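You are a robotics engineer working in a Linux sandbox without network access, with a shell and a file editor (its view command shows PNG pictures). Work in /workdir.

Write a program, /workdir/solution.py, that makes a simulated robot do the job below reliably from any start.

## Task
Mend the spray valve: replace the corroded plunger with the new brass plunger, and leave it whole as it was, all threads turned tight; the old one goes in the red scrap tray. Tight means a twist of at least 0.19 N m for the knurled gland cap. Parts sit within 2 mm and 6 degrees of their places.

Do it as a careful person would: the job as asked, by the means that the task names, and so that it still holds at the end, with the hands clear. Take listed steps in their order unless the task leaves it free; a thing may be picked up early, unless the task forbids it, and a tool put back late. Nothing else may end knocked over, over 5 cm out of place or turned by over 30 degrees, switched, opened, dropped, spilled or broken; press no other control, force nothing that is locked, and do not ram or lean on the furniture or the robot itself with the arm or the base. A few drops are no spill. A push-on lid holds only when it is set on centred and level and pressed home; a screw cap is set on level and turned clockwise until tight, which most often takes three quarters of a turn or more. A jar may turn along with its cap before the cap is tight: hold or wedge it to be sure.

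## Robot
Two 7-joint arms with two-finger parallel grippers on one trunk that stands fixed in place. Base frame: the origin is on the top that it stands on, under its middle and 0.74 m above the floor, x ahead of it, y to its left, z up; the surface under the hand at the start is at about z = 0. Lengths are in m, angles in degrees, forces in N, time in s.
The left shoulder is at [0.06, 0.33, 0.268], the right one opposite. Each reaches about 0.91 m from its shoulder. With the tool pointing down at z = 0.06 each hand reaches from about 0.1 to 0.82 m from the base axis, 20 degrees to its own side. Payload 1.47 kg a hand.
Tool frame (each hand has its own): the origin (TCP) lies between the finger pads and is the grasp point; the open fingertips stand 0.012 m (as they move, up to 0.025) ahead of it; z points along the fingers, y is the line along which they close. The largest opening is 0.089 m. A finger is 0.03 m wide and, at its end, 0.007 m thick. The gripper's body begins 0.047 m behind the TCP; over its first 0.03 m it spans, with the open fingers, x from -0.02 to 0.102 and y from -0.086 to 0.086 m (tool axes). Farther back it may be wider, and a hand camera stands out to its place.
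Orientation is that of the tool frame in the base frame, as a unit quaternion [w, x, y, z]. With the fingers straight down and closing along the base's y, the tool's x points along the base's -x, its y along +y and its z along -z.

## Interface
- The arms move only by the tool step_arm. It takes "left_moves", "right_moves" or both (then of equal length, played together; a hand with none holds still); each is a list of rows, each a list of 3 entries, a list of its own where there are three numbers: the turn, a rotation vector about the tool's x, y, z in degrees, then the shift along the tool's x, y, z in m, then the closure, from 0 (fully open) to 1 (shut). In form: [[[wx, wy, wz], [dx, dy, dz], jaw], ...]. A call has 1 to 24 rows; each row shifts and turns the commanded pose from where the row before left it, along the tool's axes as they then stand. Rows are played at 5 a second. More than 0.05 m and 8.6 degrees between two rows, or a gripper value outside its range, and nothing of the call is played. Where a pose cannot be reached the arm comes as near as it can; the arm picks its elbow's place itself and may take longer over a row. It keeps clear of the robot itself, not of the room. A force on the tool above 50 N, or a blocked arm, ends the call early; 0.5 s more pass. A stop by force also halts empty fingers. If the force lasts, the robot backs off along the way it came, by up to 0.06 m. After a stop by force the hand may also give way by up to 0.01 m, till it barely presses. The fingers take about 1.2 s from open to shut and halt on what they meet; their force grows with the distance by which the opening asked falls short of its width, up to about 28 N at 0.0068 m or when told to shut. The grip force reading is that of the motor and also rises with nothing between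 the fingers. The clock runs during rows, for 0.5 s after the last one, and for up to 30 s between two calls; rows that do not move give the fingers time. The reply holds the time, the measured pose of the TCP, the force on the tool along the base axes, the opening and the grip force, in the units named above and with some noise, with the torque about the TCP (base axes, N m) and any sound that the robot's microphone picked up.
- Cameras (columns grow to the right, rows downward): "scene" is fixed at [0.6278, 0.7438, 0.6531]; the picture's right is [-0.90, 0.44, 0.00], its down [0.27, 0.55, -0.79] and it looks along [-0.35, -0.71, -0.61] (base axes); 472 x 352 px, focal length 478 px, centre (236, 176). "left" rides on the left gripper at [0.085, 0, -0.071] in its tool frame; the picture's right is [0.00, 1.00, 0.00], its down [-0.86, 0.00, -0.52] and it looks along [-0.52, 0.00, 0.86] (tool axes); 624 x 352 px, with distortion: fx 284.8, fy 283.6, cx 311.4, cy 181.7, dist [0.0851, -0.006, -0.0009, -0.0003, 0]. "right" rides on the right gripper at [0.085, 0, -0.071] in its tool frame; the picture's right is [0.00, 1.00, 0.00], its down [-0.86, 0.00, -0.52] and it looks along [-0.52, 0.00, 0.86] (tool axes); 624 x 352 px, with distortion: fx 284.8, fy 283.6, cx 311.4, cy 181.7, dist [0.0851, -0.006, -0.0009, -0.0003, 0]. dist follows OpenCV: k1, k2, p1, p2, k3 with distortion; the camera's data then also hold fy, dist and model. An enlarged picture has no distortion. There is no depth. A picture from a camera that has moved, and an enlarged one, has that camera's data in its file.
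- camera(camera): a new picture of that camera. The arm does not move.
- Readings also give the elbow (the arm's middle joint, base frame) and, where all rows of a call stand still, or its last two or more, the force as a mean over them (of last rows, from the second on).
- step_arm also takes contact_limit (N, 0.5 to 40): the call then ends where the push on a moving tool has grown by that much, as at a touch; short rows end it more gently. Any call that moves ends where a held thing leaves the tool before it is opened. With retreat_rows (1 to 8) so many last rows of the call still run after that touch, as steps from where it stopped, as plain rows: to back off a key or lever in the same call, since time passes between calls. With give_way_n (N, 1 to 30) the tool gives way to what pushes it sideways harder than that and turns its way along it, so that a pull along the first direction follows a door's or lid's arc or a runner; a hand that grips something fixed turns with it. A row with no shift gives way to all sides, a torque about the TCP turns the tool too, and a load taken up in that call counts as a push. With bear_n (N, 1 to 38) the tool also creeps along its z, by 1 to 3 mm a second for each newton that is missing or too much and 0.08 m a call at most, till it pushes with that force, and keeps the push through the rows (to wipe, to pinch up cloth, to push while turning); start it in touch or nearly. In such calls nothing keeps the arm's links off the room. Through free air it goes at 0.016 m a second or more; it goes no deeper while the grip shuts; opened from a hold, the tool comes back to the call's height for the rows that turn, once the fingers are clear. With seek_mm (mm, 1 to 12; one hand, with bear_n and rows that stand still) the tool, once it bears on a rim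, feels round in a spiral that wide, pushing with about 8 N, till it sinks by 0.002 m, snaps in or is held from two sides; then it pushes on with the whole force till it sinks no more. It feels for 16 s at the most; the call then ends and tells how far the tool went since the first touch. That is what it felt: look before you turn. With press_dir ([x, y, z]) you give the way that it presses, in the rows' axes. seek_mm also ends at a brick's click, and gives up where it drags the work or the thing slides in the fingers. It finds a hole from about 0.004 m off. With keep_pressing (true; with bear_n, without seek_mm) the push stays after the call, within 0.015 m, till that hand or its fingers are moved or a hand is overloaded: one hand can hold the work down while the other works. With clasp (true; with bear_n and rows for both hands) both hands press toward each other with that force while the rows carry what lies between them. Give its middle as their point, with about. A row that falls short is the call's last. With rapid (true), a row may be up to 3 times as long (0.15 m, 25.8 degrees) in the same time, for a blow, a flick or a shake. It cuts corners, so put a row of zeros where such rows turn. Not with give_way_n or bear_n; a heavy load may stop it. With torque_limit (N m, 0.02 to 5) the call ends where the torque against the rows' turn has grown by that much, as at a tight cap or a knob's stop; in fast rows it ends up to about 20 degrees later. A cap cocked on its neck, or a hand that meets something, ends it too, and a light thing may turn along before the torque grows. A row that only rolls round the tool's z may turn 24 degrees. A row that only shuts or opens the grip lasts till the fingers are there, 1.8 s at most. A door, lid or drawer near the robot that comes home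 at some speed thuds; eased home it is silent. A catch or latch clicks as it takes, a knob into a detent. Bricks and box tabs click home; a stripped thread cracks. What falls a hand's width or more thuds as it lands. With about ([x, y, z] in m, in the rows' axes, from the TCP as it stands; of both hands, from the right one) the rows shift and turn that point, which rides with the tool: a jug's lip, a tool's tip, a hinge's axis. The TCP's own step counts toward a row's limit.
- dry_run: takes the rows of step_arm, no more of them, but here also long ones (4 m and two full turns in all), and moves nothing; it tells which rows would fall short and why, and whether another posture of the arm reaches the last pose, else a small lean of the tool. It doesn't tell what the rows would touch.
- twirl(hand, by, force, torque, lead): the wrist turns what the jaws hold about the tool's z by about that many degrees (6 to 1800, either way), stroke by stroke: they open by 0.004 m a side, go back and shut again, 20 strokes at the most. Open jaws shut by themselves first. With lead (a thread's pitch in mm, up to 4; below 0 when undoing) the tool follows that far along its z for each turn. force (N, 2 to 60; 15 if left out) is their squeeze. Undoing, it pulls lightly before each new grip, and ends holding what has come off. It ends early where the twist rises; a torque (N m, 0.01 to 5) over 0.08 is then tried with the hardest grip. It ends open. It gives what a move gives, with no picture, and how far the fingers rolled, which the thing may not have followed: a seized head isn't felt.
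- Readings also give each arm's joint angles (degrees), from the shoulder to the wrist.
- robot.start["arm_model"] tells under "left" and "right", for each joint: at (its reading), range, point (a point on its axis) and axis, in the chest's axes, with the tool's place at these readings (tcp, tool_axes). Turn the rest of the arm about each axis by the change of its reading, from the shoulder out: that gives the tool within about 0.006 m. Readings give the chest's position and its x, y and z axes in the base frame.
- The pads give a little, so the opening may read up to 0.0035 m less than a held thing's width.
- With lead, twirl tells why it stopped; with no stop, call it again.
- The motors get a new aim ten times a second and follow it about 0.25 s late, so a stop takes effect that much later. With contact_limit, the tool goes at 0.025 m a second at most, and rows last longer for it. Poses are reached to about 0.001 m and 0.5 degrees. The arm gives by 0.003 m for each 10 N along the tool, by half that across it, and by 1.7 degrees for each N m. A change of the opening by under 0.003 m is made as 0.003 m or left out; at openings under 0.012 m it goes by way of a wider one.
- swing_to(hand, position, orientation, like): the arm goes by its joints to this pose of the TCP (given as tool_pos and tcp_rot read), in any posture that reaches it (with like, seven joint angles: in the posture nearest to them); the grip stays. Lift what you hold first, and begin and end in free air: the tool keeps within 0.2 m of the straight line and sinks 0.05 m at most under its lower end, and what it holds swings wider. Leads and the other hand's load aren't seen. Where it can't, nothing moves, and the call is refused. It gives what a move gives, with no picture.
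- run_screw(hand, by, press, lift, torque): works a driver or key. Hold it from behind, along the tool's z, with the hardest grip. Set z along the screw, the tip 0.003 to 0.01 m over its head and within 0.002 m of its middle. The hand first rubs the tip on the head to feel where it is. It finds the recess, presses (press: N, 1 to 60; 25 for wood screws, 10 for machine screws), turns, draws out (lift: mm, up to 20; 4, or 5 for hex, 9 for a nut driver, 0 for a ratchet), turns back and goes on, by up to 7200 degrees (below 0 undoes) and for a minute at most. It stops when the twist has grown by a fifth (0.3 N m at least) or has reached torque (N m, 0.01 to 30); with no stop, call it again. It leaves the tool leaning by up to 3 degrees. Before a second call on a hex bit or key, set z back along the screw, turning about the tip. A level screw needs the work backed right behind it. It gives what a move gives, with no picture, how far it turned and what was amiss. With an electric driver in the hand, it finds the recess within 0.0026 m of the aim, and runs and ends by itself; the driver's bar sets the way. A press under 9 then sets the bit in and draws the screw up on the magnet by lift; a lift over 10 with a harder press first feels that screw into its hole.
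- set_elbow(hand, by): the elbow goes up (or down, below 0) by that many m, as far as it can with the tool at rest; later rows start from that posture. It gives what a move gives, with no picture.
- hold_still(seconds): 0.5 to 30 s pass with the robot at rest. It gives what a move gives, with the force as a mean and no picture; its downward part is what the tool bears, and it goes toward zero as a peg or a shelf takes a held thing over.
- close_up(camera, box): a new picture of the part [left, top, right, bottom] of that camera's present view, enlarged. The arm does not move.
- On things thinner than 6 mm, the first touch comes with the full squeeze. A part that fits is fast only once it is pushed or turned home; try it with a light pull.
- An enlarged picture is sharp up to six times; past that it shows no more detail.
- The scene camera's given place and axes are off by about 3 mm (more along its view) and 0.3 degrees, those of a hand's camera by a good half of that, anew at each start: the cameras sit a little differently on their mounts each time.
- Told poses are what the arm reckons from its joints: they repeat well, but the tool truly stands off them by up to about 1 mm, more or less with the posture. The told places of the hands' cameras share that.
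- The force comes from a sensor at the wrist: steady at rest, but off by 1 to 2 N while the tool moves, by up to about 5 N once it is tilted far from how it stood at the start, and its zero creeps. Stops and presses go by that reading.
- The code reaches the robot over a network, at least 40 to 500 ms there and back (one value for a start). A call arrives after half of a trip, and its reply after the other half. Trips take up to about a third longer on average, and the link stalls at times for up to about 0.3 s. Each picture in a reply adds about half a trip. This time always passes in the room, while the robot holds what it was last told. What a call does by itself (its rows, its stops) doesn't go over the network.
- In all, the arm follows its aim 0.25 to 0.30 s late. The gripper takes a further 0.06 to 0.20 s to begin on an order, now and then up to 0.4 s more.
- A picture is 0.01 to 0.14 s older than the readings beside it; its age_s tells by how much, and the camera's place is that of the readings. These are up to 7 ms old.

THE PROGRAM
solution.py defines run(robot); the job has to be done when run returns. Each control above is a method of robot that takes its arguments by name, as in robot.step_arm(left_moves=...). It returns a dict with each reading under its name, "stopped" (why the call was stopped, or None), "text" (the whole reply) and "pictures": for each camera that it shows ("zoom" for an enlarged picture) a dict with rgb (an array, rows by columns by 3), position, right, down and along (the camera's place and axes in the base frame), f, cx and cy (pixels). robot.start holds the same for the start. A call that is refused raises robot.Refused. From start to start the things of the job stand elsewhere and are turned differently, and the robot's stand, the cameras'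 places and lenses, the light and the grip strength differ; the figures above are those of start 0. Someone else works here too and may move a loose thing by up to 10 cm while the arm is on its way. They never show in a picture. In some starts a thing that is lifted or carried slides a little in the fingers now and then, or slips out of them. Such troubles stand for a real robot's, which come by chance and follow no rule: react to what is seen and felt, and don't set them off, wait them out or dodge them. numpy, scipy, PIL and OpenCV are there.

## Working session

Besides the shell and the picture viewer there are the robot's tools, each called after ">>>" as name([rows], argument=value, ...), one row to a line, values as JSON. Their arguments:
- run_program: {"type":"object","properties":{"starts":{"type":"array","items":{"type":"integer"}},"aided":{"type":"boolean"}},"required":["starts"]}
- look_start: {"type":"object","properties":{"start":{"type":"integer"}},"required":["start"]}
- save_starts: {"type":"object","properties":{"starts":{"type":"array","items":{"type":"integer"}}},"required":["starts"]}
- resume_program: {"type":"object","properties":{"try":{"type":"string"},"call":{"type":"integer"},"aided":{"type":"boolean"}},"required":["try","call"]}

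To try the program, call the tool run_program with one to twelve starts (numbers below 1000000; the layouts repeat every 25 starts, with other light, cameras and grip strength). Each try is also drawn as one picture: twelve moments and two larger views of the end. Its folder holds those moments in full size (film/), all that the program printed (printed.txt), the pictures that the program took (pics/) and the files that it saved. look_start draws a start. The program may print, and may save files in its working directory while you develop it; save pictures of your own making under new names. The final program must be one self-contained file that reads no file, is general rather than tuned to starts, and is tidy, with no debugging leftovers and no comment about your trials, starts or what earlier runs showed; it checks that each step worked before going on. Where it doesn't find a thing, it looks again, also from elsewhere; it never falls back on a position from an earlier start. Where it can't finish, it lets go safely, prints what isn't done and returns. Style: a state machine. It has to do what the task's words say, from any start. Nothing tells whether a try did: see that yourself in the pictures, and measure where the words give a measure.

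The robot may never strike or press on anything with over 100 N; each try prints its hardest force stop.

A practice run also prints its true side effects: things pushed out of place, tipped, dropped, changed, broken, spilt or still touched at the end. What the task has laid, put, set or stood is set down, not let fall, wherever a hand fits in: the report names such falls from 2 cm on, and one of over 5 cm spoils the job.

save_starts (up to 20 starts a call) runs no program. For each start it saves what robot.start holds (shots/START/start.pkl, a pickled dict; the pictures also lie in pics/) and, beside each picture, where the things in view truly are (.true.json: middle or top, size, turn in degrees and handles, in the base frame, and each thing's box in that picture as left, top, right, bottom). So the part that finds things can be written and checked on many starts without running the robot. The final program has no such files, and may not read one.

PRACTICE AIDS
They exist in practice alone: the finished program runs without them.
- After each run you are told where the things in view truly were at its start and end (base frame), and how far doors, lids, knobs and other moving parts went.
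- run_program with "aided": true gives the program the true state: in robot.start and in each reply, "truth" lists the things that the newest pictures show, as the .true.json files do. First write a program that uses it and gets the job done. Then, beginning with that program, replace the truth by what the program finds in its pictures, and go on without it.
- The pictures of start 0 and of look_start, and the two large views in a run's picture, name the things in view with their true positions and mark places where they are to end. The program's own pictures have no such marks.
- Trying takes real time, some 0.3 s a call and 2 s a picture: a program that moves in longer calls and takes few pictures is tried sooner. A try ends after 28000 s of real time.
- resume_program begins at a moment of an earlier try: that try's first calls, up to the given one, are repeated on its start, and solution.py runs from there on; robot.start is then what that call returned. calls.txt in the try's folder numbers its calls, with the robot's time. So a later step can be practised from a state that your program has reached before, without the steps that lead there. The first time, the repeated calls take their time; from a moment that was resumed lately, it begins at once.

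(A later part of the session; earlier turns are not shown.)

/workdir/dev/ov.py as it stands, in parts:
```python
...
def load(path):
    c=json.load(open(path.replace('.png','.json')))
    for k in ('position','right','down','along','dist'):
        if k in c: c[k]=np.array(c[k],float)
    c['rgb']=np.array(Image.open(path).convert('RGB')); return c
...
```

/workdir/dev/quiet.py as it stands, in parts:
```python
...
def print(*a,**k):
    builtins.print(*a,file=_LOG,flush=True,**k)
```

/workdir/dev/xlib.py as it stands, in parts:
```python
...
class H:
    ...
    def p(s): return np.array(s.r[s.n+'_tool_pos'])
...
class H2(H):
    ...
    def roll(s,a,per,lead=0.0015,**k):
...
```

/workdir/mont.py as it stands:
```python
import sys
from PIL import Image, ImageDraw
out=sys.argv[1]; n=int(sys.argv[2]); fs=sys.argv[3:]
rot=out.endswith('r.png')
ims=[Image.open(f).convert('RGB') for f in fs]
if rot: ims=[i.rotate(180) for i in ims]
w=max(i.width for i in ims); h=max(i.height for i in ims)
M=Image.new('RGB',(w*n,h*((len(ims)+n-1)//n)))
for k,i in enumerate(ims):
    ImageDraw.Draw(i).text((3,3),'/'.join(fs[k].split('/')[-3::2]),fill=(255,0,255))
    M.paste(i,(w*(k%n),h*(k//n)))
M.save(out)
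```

View /tmp/a.png

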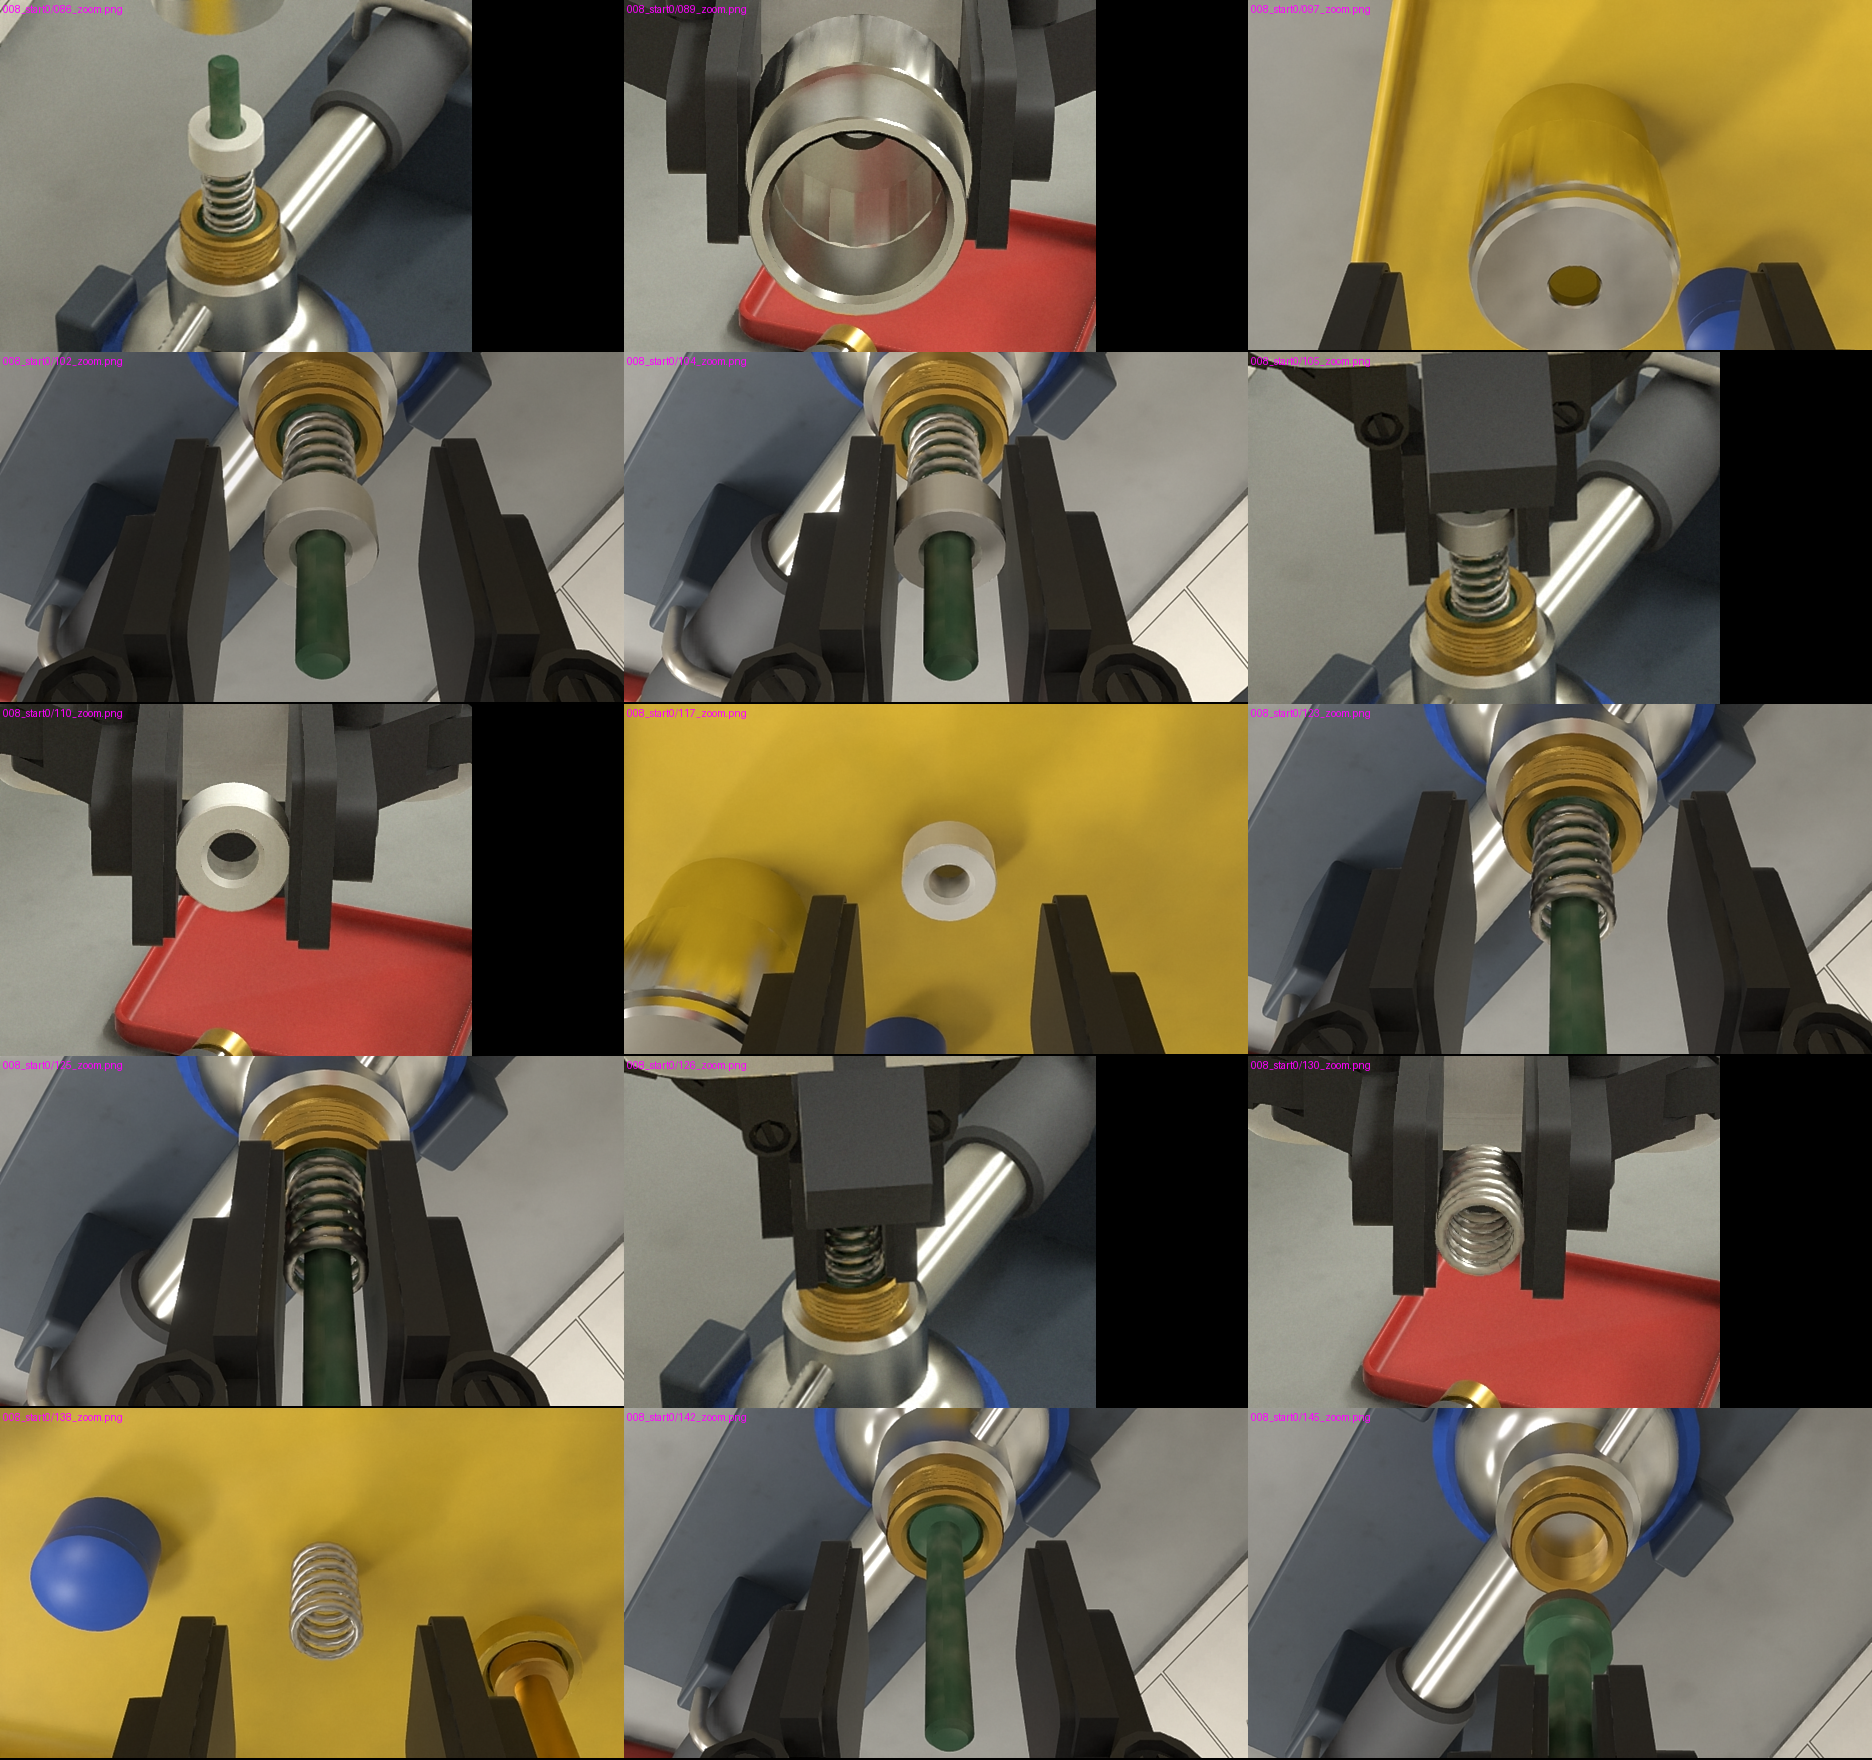

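```bash
cd /workdir && python3 mont.py /tmp/a.png 3 runs/004_start0/pics/{003,007,012,016,018,032}_zoom.png runs/006_start0/pics/{058,079,082}_zoom.png runs/009_start0/pics/{156,171,174,177,192,213}_zoom.png; cat runs/004_start0/pics/003_zoom.json; cat runs/004_start0/pics/002_left.json
```

```text
{"position": [0.3293, 0.2622, 0.3758], "right": [0.7163, 0.6977, -0.0031], "down": [0.4849, -0.4945, 0.7213], "along": [0.5018, -0.5182, -0.6926], "f": 626.1, "cx": 527.4, "cy": 113.7, "age_s": 0.119}{"position": [0.3294, 0.2622, 0.3757], "right": [0.7166, 0.6974, -0.0032], "down": [0.4849, -0.4949, 0.7211], "along": [0.5014, -0.5183, -0.6929], "f": 284.8, "cx": 311.4, "cy": 181.7, "fy": 283.6, "dist": [0.0851, -0.006, -0.0009, -0.0003, 0], "model": "radial", "age_s": 0.096}
```

View /tmp/a.png

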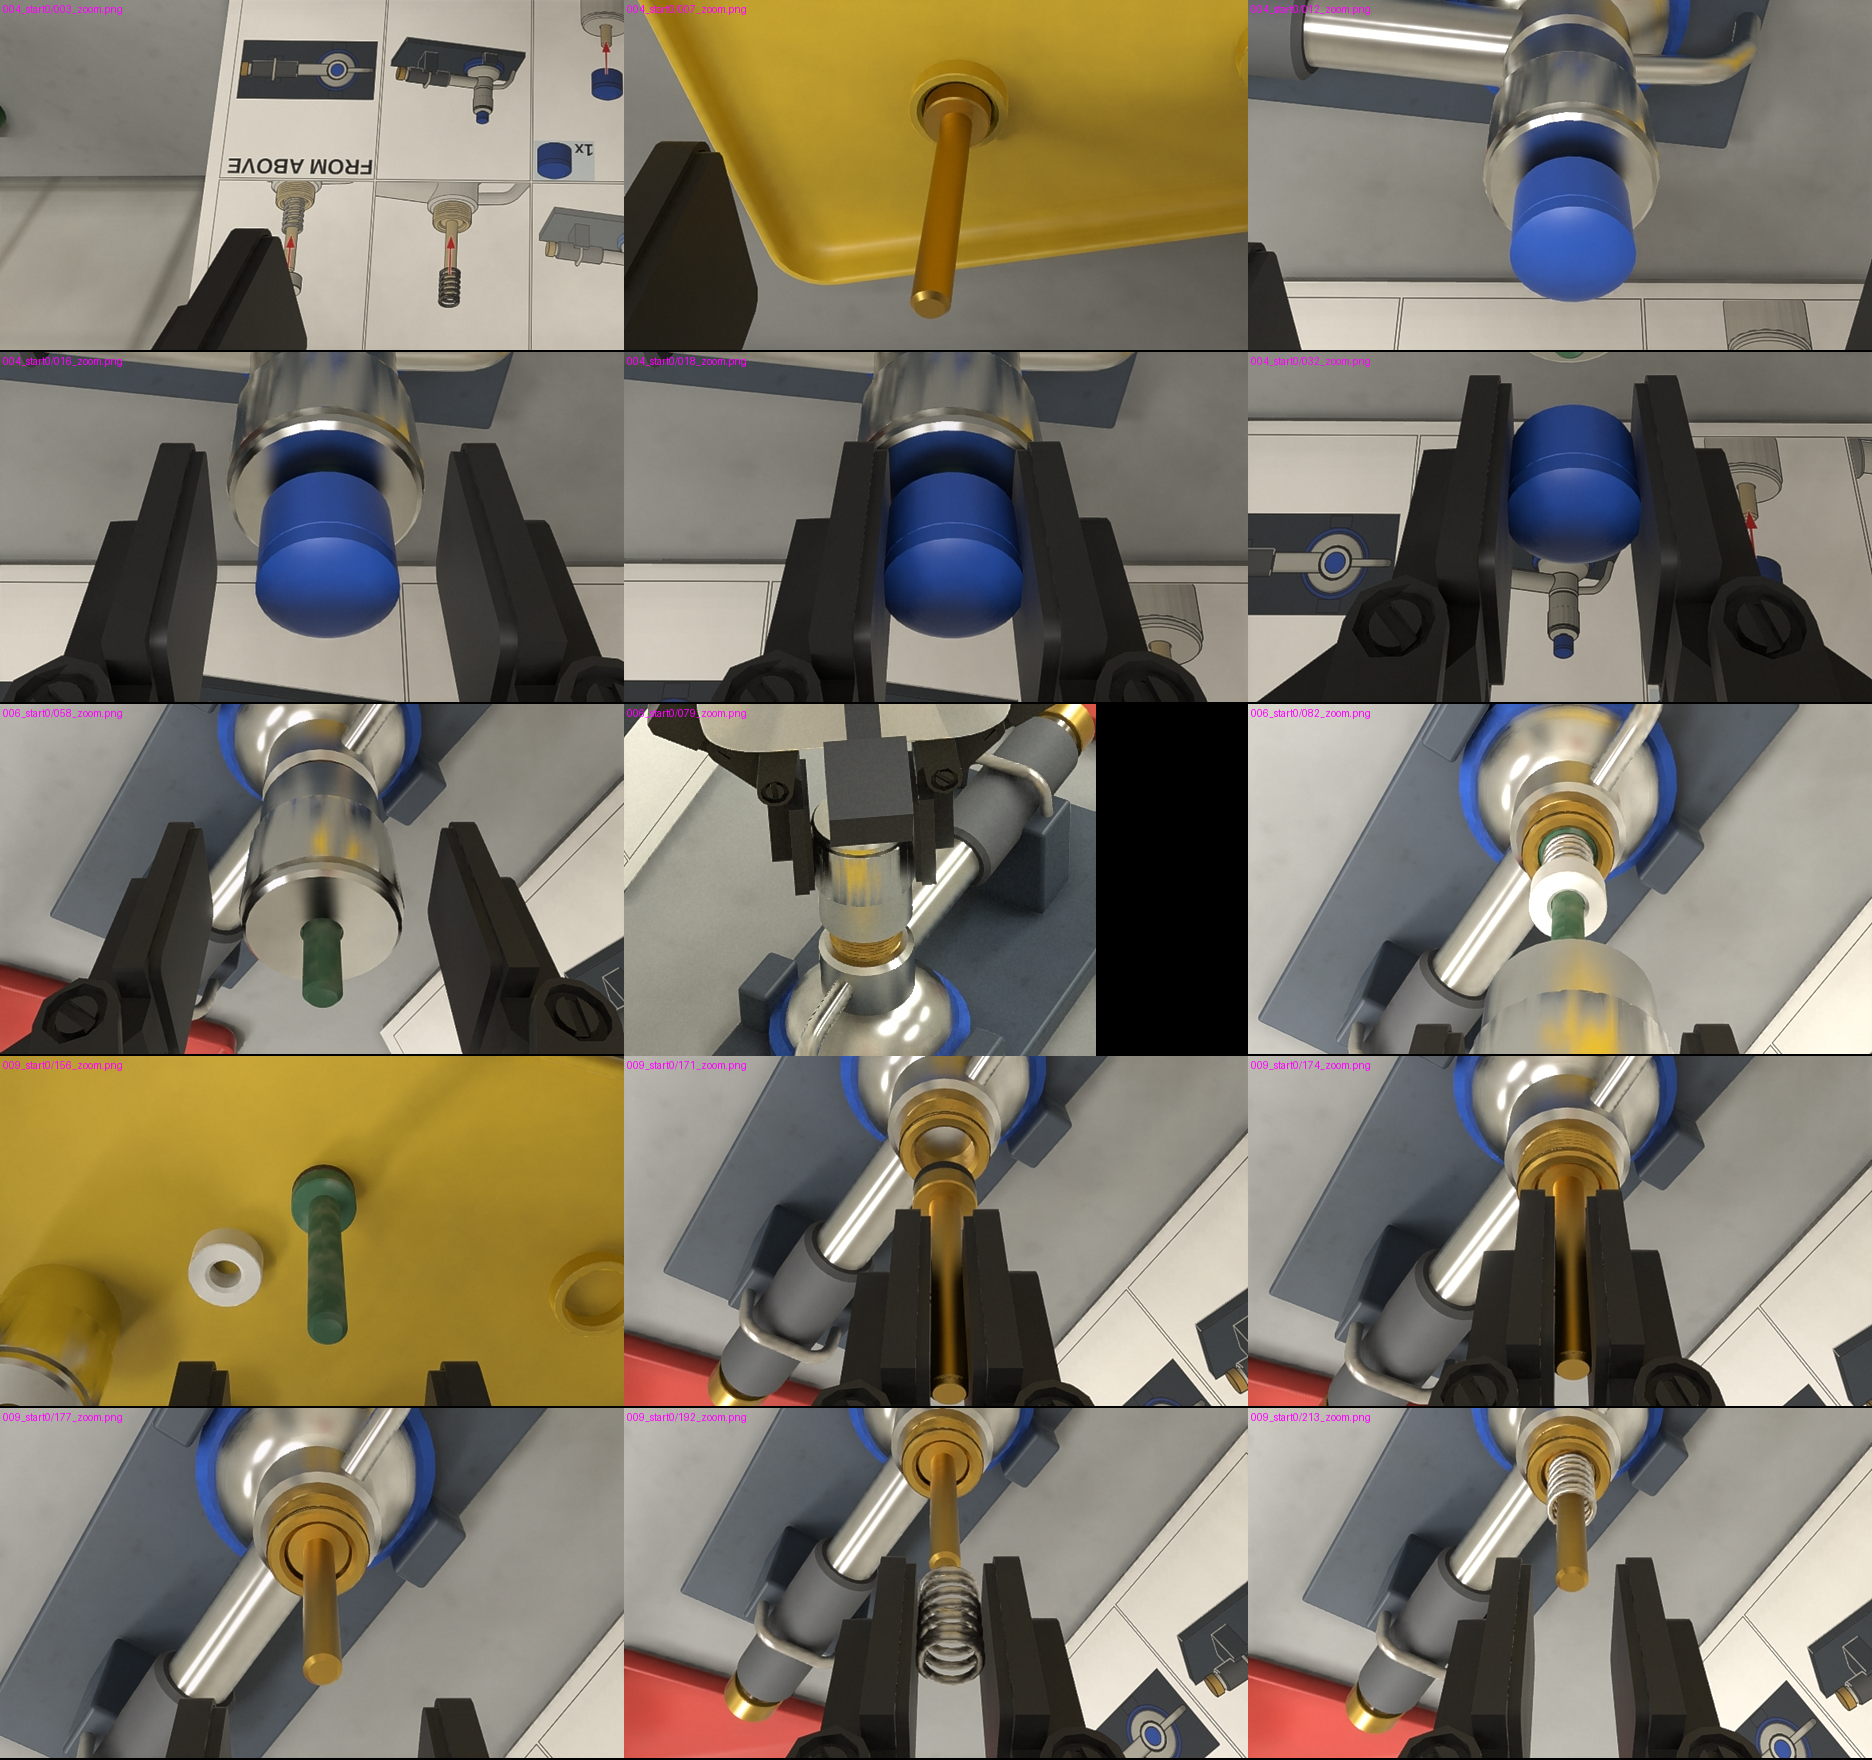

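```bash
mkdir -p /workdir/src && cd /workdir && cat > src/a_head.py <<'E'
"""Mends the spray valve: strips it, scraps the corroded plunger and rebuilds it round the new one.

Lengths are in metres and angles in degrees, unless a name or a comment says otherwise.
"""
import itertools
from dataclasses import dataclass

import cv2
import numpy as np
from scipy import ndimage
from scipy.spatial.transform import Rotation

MM = 0.001
EAST, NORTH, UP = np.eye(3)


# ---------------------------------------------------------------- geometry

def unit(vector):
    return vector / np.linalg.norm(vector, axis=-1, keepdims=True)


def at_height(point, z):
    return np.array([point[0], point[1], z])


def apart(a, b):
    """Distance on the level between two points, or two arrays of points."""
    return np.linalg.norm(np.asarray(a)[..., :2] - np.asarray(b)[..., :2], axis=-1)


def bearing(vector):
    return np.degrees(np.arctan2(vector[1], vector[0]))


def heading(angle):
    angle = np.radians(angle)
    return np.stack([np.cos(angle), np.sin(angle), np.zeros_like(angle)], axis=-1)


def wrap(angle):
    return (angle + 180) % 360 - 180


def turn(axis, angle):
    return Rotation.from_rotvec(np.asarray(axis) * angle, degrees=True).as_matrix()


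def angle_between(a, b):
    return np.degrees(np.arccos(np.clip(unit(a) @ unit(b), -1, 1)))


def frame_along(axis):
    """Some rotation whose z is the given axis."""
    return Rotation.align_vectors([axis], [UP])[0].as_matrix()


def grid(*ranges):
    """All combinations of the values in the ranges, as an array with one more dimension."""
    return np.stack(np.meshgrid(*ranges, indexing="ij"), axis=-1)


def peaks(scores, count):
    """Indices of the highest local maxima of an array, best first."""
    found = np.argwhere(scores == ndimage.maximum_filter(scores, size=3))
    return [tuple(index) for index in found[np.argsort(-scores[tuple(found.T)])][:count]]


class Shape:
    """A solid of revolution, from its half section: (radius, height, shows as an edge) in mm."""

    CELL = 0.1 * MM

    def __init__(self, *sections):
        self.sections = [np.array(section, float) * [MM, MM, 1] for section in sections]
        corners = np.vstack(self.sections)
        self.radius, self.height = corners[:, :2].max(axis=0)
        self.solid = np.zeros((int(self.height / self.CELL) + 3, int(self.radius / self.CELL) + 3), np.uint8)
        for section in self.sections:
            cv2.fillPoly(self.solid, [np.round(section[:, :2] / self.CELL).astype(np.int32)], 1)
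        self.solid[0] = 0
        self.solid = cv2.erode(self.solid, np.ones((5, 5), np.uint8))

    def on(self, other, height):
        """This shape standing at a height above the foot of another, as one shape."""
        raised = [section + [0, height, 0] for section in self.sections]
        return Shape(*[section / [MM, MM, 1] for section in other.sections + raised])

    def contains(self, points):
        rows = (points[..., 2] / self.CELL).astype(int).clip(0, self.solid.shape[0] - 1)
        columns = (np.hypot(points[..., 0], points[..., 1]) / self.CELL).astype(int)
        return self.solid[rows, columns.clip(0, self.solid.shape[1] - 1)] > 0

    def outline(self, eye, spacing=MM):
        """Points and tangents of the edges that are seen from the eye, all in the shape's frame."""
        distance, side = np.hypot(eye[0], eye[1]), bearing(eye)
        points, tangents = [], []
        for section in self.sections:
            slopes = np.roll(section[:, :2], -1, axis=0) - section[:, :2]
            normals = unit(slopes)[:, ::-1] * [1, -1]
            for i, (radius, z, sharp) in enumerate(section):
                if radius == 0:
                    continue
                angles = np.linspace(-180, 180, int(2 * np.pi * radius / spacing), endpoint=False)
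                outward = distance * np.cos(np.radians(angles)) - radius
                before, after = (n[0] * outward + n[1] * (eye[2] - z) > 0 for n in normals[[i - 1, i]])
                angles = side + angles[before | after if sharp else before ^ after]
                points.append(radius * heading(angles) + z * UP)
                tangents.append(heading(angles + 90))
                limb = (radius * normals[i, 0] - normals[i, 1] * (eye[2] - z), distance * normals[i, 0])
                if abs(limb[0]) < abs(limb[1]):
                    count = int(np.linalg.norm(slopes[i]) / spacing)
                    for sign in (-1, 1):
                        out = heading(side + sign * np.degrees(np.arccos(limb[0] / limb[1])))
                        along = slopes[i, 0] * out + slopes[i, 1] * UP
                        points.append(radius * out + z * UP + np.outer((np.arange(count) + 0.5) / max(count, 1), along))
                        tangents.append(np.tile(unit(along), (count, 1)))
        points, tangents = np.vstack(points), np.vstack(tangents)
        rays = points[:, None] + unit(eye - points)[:, None] * np.arange(0.5 * MM, 0.08, 0.7 * MM)[:, None]
        seen = ~self.contains(rays).any(axis=1)
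        return points[seen], tangents[seen]


E
cat > dev/t_shapes.py <<'E'
CAP = Shape([(0,0,0),(11,0,1),(11,14,0),(10.2,15.5,0),(7.8,16.8,0),(4,17.7,0),(0,18,0)])
GLAND = Shape([(13.5,0,0),(16.5,0,1),(16.5,14,0),(17.8,14,0),(17.8,42.5,1),(16.5,44,1),(4.5,44,1),(4.5,41,0),(13.5,41,0)])
BUSH = Shape([(4.2,0,0),(9.5,0,1),(9.5,9,1),(5.2,9,1),(4.2,8,0)])
SPRING = Shape([(5.4,0,0),(7,0,1),(7,22,1),(5.4,22,1)])
PLUNGER = Shape([(0,0,0),(8,0,1),(8,10,1),(3.75,10,0),(3.75,61,0),(2.75,62,1),(0,62,0)])
BODY = Shape([(0,14,0),(37,14,0),(37,24,1),(33,24,1),(18,45,0),(18,68,1),(16,70,1),(13,70,0),(13,81,1),(12,82,1),(10,82,1),(8.75,80.5,0),(8.75,70,0),(0,70,0)])
E
cat > src/b_view.py <<'E'
# ---------------------------------------------------------------- pictures

class View:
    """A picture together with the place and the lens of its camera."""

    def __init__(self, picture, gains=1.0, offset=np.zeros(3)):
        self.rgb = (picture["rgb"] * gains).astype(np.float32)
        self.axes = np.array([picture[key] for key in ("right", "down", "along")], float)
        self.eye = np.array(picture["position"], float) + offset @ self.axes
        self.focal = np.array([picture["f"], picture.get("fy", picture["f"])])
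        self.centre = np.array([picture["cx"], picture["cy"]]) - 0.5
        self.distortion = picture.get("dist", (0, 0))[:2]
        self.size = np.array(self.rgb.shape[1::-1])
        self.tensors = {}

    def project(self, points):
        local = (points - self.eye) @ self.axes.T
        plane = local[..., :2] / np.maximum(local[..., 2:], MM)
        square = np.minimum((plane ** 2).sum(axis=-1, keepdims=True), 4)
        stretch = 1 + square * (self.distortion[0] + square * self.distortion[1])
        return plane * stretch * self.focal + self.centre

    def covers(self, points):
        pixels = self.project(points)
        return ((pixels >= 1) & (pixels <= self.size - 2)).all(axis=-1)

    def sample(self, image, points):
        """The image's values at the places of the points; zero outside it."""
        pixels = self.project(points).astype(np.float32).reshape(-1, points.shape[-2], 2)
        values = np.concatenate([cv2.remap(image, pixels[i:i + 30000], None, cv2.INTER_LINEAR)
                                 for i in range(0, len(pixels), 30000)])
        return values.reshape(points.shape[:-1] + image.shape[2:])

    def gradient_tensor(self, blur):
        blur = round(max(blur, 0.9), 1)
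        if blur not in self.tensors:
            smooth = cv2.GaussianBlur(np.log(self.rgb + 15), (0, 0), blur) * blur
            gx, gy = np.gradient(smooth, axis=1), np.gradient(smooth, axis=0)
            self.tensors[blur] = np.dstack([(gx * gx).sum(2), (gx * gy).sum(2), (gy * gy).sum(2)])
        return self.tensors[blur]

    def edge_match(self, points, tangents, moves, blur):
        """How well the picture's edges follow an outline (0 to 1), for each displacement of its points."""
        along = unit(self.project(points + 0.1 * MM * tangents) - self.project(points))
        scale = self.focal[0] / np.mean((points - self.eye) @ self.axes[2])
        xx, xy, yy = np.moveaxis(self.sample(self.gradient_tensor(blur * scale), points + moves), -1, 0)
        lengthwise = xx * along[:, 0] ** 2 + 2 * xy * along[:, 0] * along[:, 1] + yy * along[:, 1] ** 2
        across, lengthwise = np.sqrt(np.abs(xx + yy - lengthwise)), np.sqrt(np.abs(lengthwise))
        return ((across - lengthwise) / (across + 0.06)).mean(axis=-1)


@dataclass
class Pose:
    """Where a shape is: the middle of its foot, its axis, and how well a picture bears that out."""
    foot: np.ndarray
    axis: np.ndarray = None
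    score: float = 0.0

    def __post_init__(self):
        self.axis = UP if self.axis is None else self.axis

    def at(self, height):
        return self.foot + height * self.axis


def seen_outline(view, shape, pose, spacing=MM):
    frame = frame_along(pose.axis)
    points, tangents = shape.outline((view.eye - pose.foot) @ frame, spacing)
    return pose.foot + points @ frame.T, tangents @ frame.T


def search_step(view, shape, pose, shifts, swivels, counts, step, keep):
    """The best poses on a grid round a pose; a swivel's step moves the shape's ends by about one step."""
    points, tangents = seen_outline(view, shape, pose, max(MM, 1.5 * step))
    middle, arm = pose.at(shape.height / 2), max(shape.height / 2, shape.radius)
    fields = [np.broadcast_to(shift, points.shape) for shift in shifts]
    fields += [np.cross(swivel, points - middle) / arm for swivel in swivels]
    amounts = grid(*[step * np.arange(-count, count + 1) for count in counts])
    scores = view.edge_match(points, tangents, np.tensordot(amounts, fields, 1), 0.6 * step)
    found = []
    for index in peaks(scores, keep):
        shift = amounts[index][:len(shifts)] @ np.reshape(shifts, (-1, 3))
        swivel = amounts[index][len(shifts):] @ np.reshape(swivels, (-1, 3)) / arm
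        axis = Rotation.from_rotvec(swivel).apply(pose.axis)
        found.append(Pose(middle + shift - axis * shape.height / 2, axis, float(scores[index])))
    return found


def fit(view, shape, guess, span, shifts=(EAST, NORTH), swivels=(), step=0.8 * MM, keep=4):
    """The pose within a span of the guess at which a shape's outline best follows the picture's edges."""
    freedoms = len(shifts) + len(swivels)
    counts = np.broadcast_to(np.ceil(np.divide(span, step)).astype(int), freedoms)
    poses = search_step(view, shape, guess, shifts, swivels, counts, step, keep)
    while step > 0.11 * MM:
        step /= 2
        poses = [search_step(view, shape, pose, shifts, swivels, [2] * freedoms, step, 1)[0] for pose in poses]
        poses = sorted(poses, key=lambda pose: -pose.score)[:max(1, len(poses) - 1)]
    return poses[0]


E
cat > dev/tl.py <<'E'
import sys,json,time,glob,pickle
from PIL import Image
exec(open('/workdir/src/a_head.py').read()); exec(open('/workdir/src/b_view.py').read())
np.set_printoptions(precision=4,suppress=True,linewidth=200)
def pic(path):
    c=json.load(open(path.replace('.png','.json'))); c['rgb']=np.array(Image.open(path).convert('RGB')); return c
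def draw(view,items,scale=1,crop=None):
    im=cv2.resize(view.rgb.clip(0,255).astype(np.uint8),None,fx=scale,fy=scale,interpolation=cv2.INTER_CUBIC)
    allu=[]
    for shape,pose in items:
        P,_=seen_outline(view,shape,pose); U=(view.project(P)+0.5)*scale-0.5; allu.append(U)
        for u in U: cv2.circle(im,(int(round(u[0])),int(round(u[1]))),max(0,scale//2),(255,0,0),-1)
    if crop:
        c=(np.vstack(allu).min(0)+np.vstack(allu).max(0))/2
        im=cv2.getRectSubPix(im,crop,(float(round(c[0]))+0.5,float(round(c[1]))+0.5))
    return im
def sheet(ims,n,out='/tmp/a.png'):
    h=max(i.shape[0] for i in ims); w=max(i.shape[1] for i in ims)
    M=np.zeros((h*((len(ims)+n-1)//n),w*n,3),np.uint8)
    for k,i in enumerate(ims): M[h*(k//n):h*(k//n)+i.shape[0],w*(k%n):w*(k%n)+i.shape[1]]=i
    Image.fromarray(M).save(out)
def ground(view,uv,z):
    d=np.r_[(np.array(uv)-view.centre)/view.focal,1]@view.axes
    return view.eye+d*(z-view.eye[2])/d[2]
E
cat > dev/t1.py <<'E'
exec(open('/workdir/dev/tl.py').read()); exec(open('/workdir/dev/t_shapes.py').read())
R='/workdir/runs/%s_start0/pics/%s_zoom.png'
V=np.array([0.3912,0.155,0])
T=[('004','012',CAP,V+[0,0,.12]),('006','058',PLUNGER.on(GLAND,-0.002) if 0 else GLAND,V+[0,0,.072]),('008','145',BODY,V),('008','097',GLAND,((326,272),0.048)),('008','117',BUSH,((325,176),0.013)),('008','138',SPRING,((327,222),0.026)),('008','138',CAP,((90,170),0.019)),('004','007',PLUNGER,((306,305),0.066))]
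ims=[]
for r,n,s,g in T:
    v=View(pic(R%(r,n)))
    if isinstance(g,tuple): g=at_height(ground(v,*g),0.004)
    t=time.time(); p=fit(v,s,Pose(g),0.008); t=time.time()-t
    p2=fit(v,s,p,0.001,shifts=(EAST,NORTH,unit(v.eye-p.foot)))
    print(r,n,p.foot,round(p.score,3),round(t,2),p2.foot,round(p2.score,3))
    ims.append(draw(v,[(s,p)],2,(470,620)))
sheet(ims,4)
E
python3 dev/t1.py
```

```text
004 012 [0.3934 0.1551 0.12  ] 0.675 0.16 [0.3928 0.1557 0.121 ] 0.704
006 058 [0.3916 0.1518 0.072 ] 0.359 0.24 [0.3915 0.1516 0.0718] 0.362
008 145 [0.3914 0.1522 0.    ] 0.245 0.32 [ 0.3915  0.1509 -0.0028] 0.26
008 097 [0.4614 0.3791 0.004 ] 0.384 0.25 [0.4611 0.3783 0.0028] 0.425
008 117 [0.5111 0.3774 0.004 ] 0.63 0.13 [0.5112 0.3777 0.0044] 0.632
008 138 [0.5214 0.3067 0.004 ] 0.498 0.17 [0.5208 0.3049 0.0015] 0.525
008 138 [0.4811 0.3274 0.004 ] 0.73 0.12 [0.4817 0.3281 0.0053] 0.746
004 007 [0.5565 0.2717 0.004 ] 0.66 0.17 [0.556  0.2724 0.0049] 0.672
```

View /tmp/a.png

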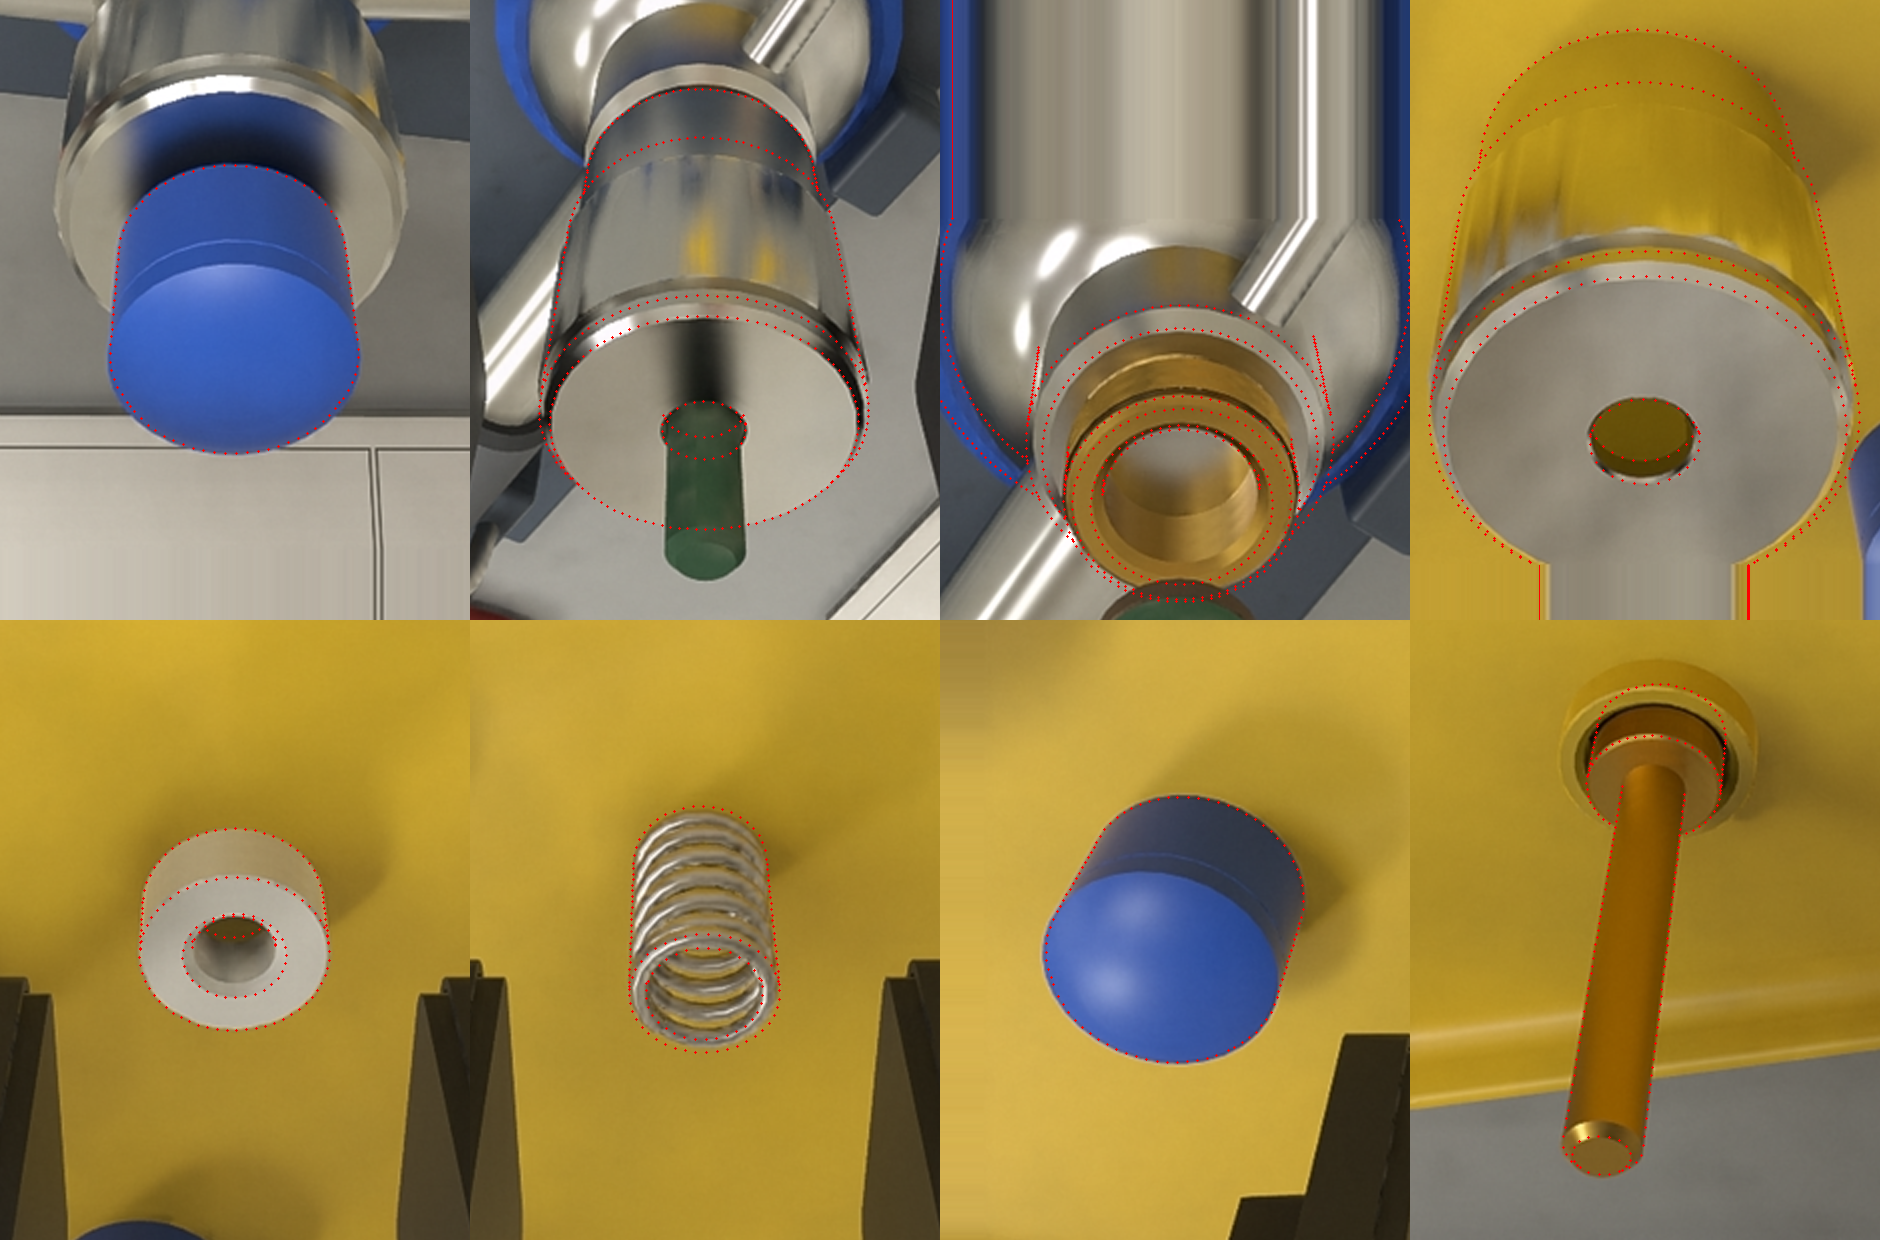

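```bash
cd /workdir && cat > dev/t2.py <<'E'
exec(open('/workdir/dev/tl.py').read()); exec(open('/workdir/dev/t_shapes.py').read())
R='/workdir/runs/%s_start0/pics/%s_zoom.png'
V=np.array([0.3912,0.155,0])
offs=[]
for n in ('012','016'):
    v=View(pic(R%('004',n))); p=fit(v,CAP,Pose(V+[0,0,.12]),0.005); p=fit(v,CAP,p,0.002,shifts=(EAST,NORTH,unit(v.eye-p.foot)))
    offs.append(v.axes@(V+[0,0,.12]-p.foot)); print(offs[-1]*1000)
off=np.mean(offs,0)
def hough(files,c,rs,zs,arc):
    S=0
    for f in files:
        v=View(pic(R%f),offset=off); side=bearing(v.eye-c)
        a=side+np.arange(-arc,arc,4.)
        s=np.zeros((len(zs),len(rs)))
        for i,z in enumerate(zs):
            P=c+z*MM*UP+rs.mean()*MM*heading(a)
            s[i]=v.edge_match(P,heading(a+90),(rs-rs.mean())[:,None,None]*MM*heading(a),0.0001)
        S=S+s/len(files)
    for i,j in peaks(ndimage.maximum_filter(S,5)*(S==ndimage.maximum_filter(S,7)),14): print('   r %.1f z %.1f  %.2f'%(rs[j],zs[i],S[i,j]))
print('gland'); hough([('006','058'),('004','012'),('004','016')],V,np.arange(3,20,.1),np.arange(66,120,.1),110)
print('seat'); hough([('008','145'),('008','142'),('009','177'),('009','171'),('009','192')],V,np.arange(7,21,.1),np.arange(60,86,.1),130)
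print('ring'); hough([('009','177'),('006','082'),('009','174')],V,np.arange(28,42,.1),np.arange(8,34,.1),180)
E
python3 dev/t2.py
```

```text
[-1.6349 -1.0771  0.5446]
[-1.7826 -0.8629 -0.0215]
gland
   r 17.0 z 114.3  0.52
   r 16.0 z 115.1  0.50
   r 17.6 z 113.1  0.42
   r 17.1 z 112.4  0.41
   r 16.7 z 68.0  0.39
   r 11.0 z 119.9  0.37
   r 15.9 z 72.0  0.37
   r 16.5 z 73.5  0.35
   r 10.8 z 107.4  0.34
   r 17.8 z 111.3  0.34
   r 10.2 z 110.9  0.33
   r 15.8 z 117.1  0.29
   r 11.7 z 106.1  0.29
   r 15.3 z 110.9  0.28
seat
   r 8.1 z 80.7  0.64
   r 12.5 z 81.7  0.63
   r 9.0 z 82.4  0.57
   r 14.2 z 70.0  0.45
   r 10.7 z 85.9  0.42
   r 9.6 z 76.1  0.41
   r 10.0 z 77.0  0.41
   r 10.3 z 75.9  0.41
   r 10.5 z 76.5  0.41
   r 15.5 z 73.0  0.40
   r 17.0 z 69.6  0.38
   r 13.6 z 76.4  0.38
   r 12.4 z 73.0  0.36
   r 12.8 z 74.0  0.35
ring
   r 30.3 z 31.4  0.23
   r 30.4 z 33.9  0.22
   r 36.8 z 28.1  0.20
   r 37.1 z 26.5  0.18
   r 36.9 z 25.5  0.18
   r 28.8 z 32.6  0.16
   r 30.9 z 25.7  0.15
   r 32.3 z 24.0  0.14
   r 32.2 z 24.8  0.14
   r 38.2 z 19.9  0.14
   r 39.1 z 18.0  0.13
   r 38.5 z 16.0  0.12
   r 38.3 z 16.9  0.12
   r 37.7 z 17.8  0.12
```

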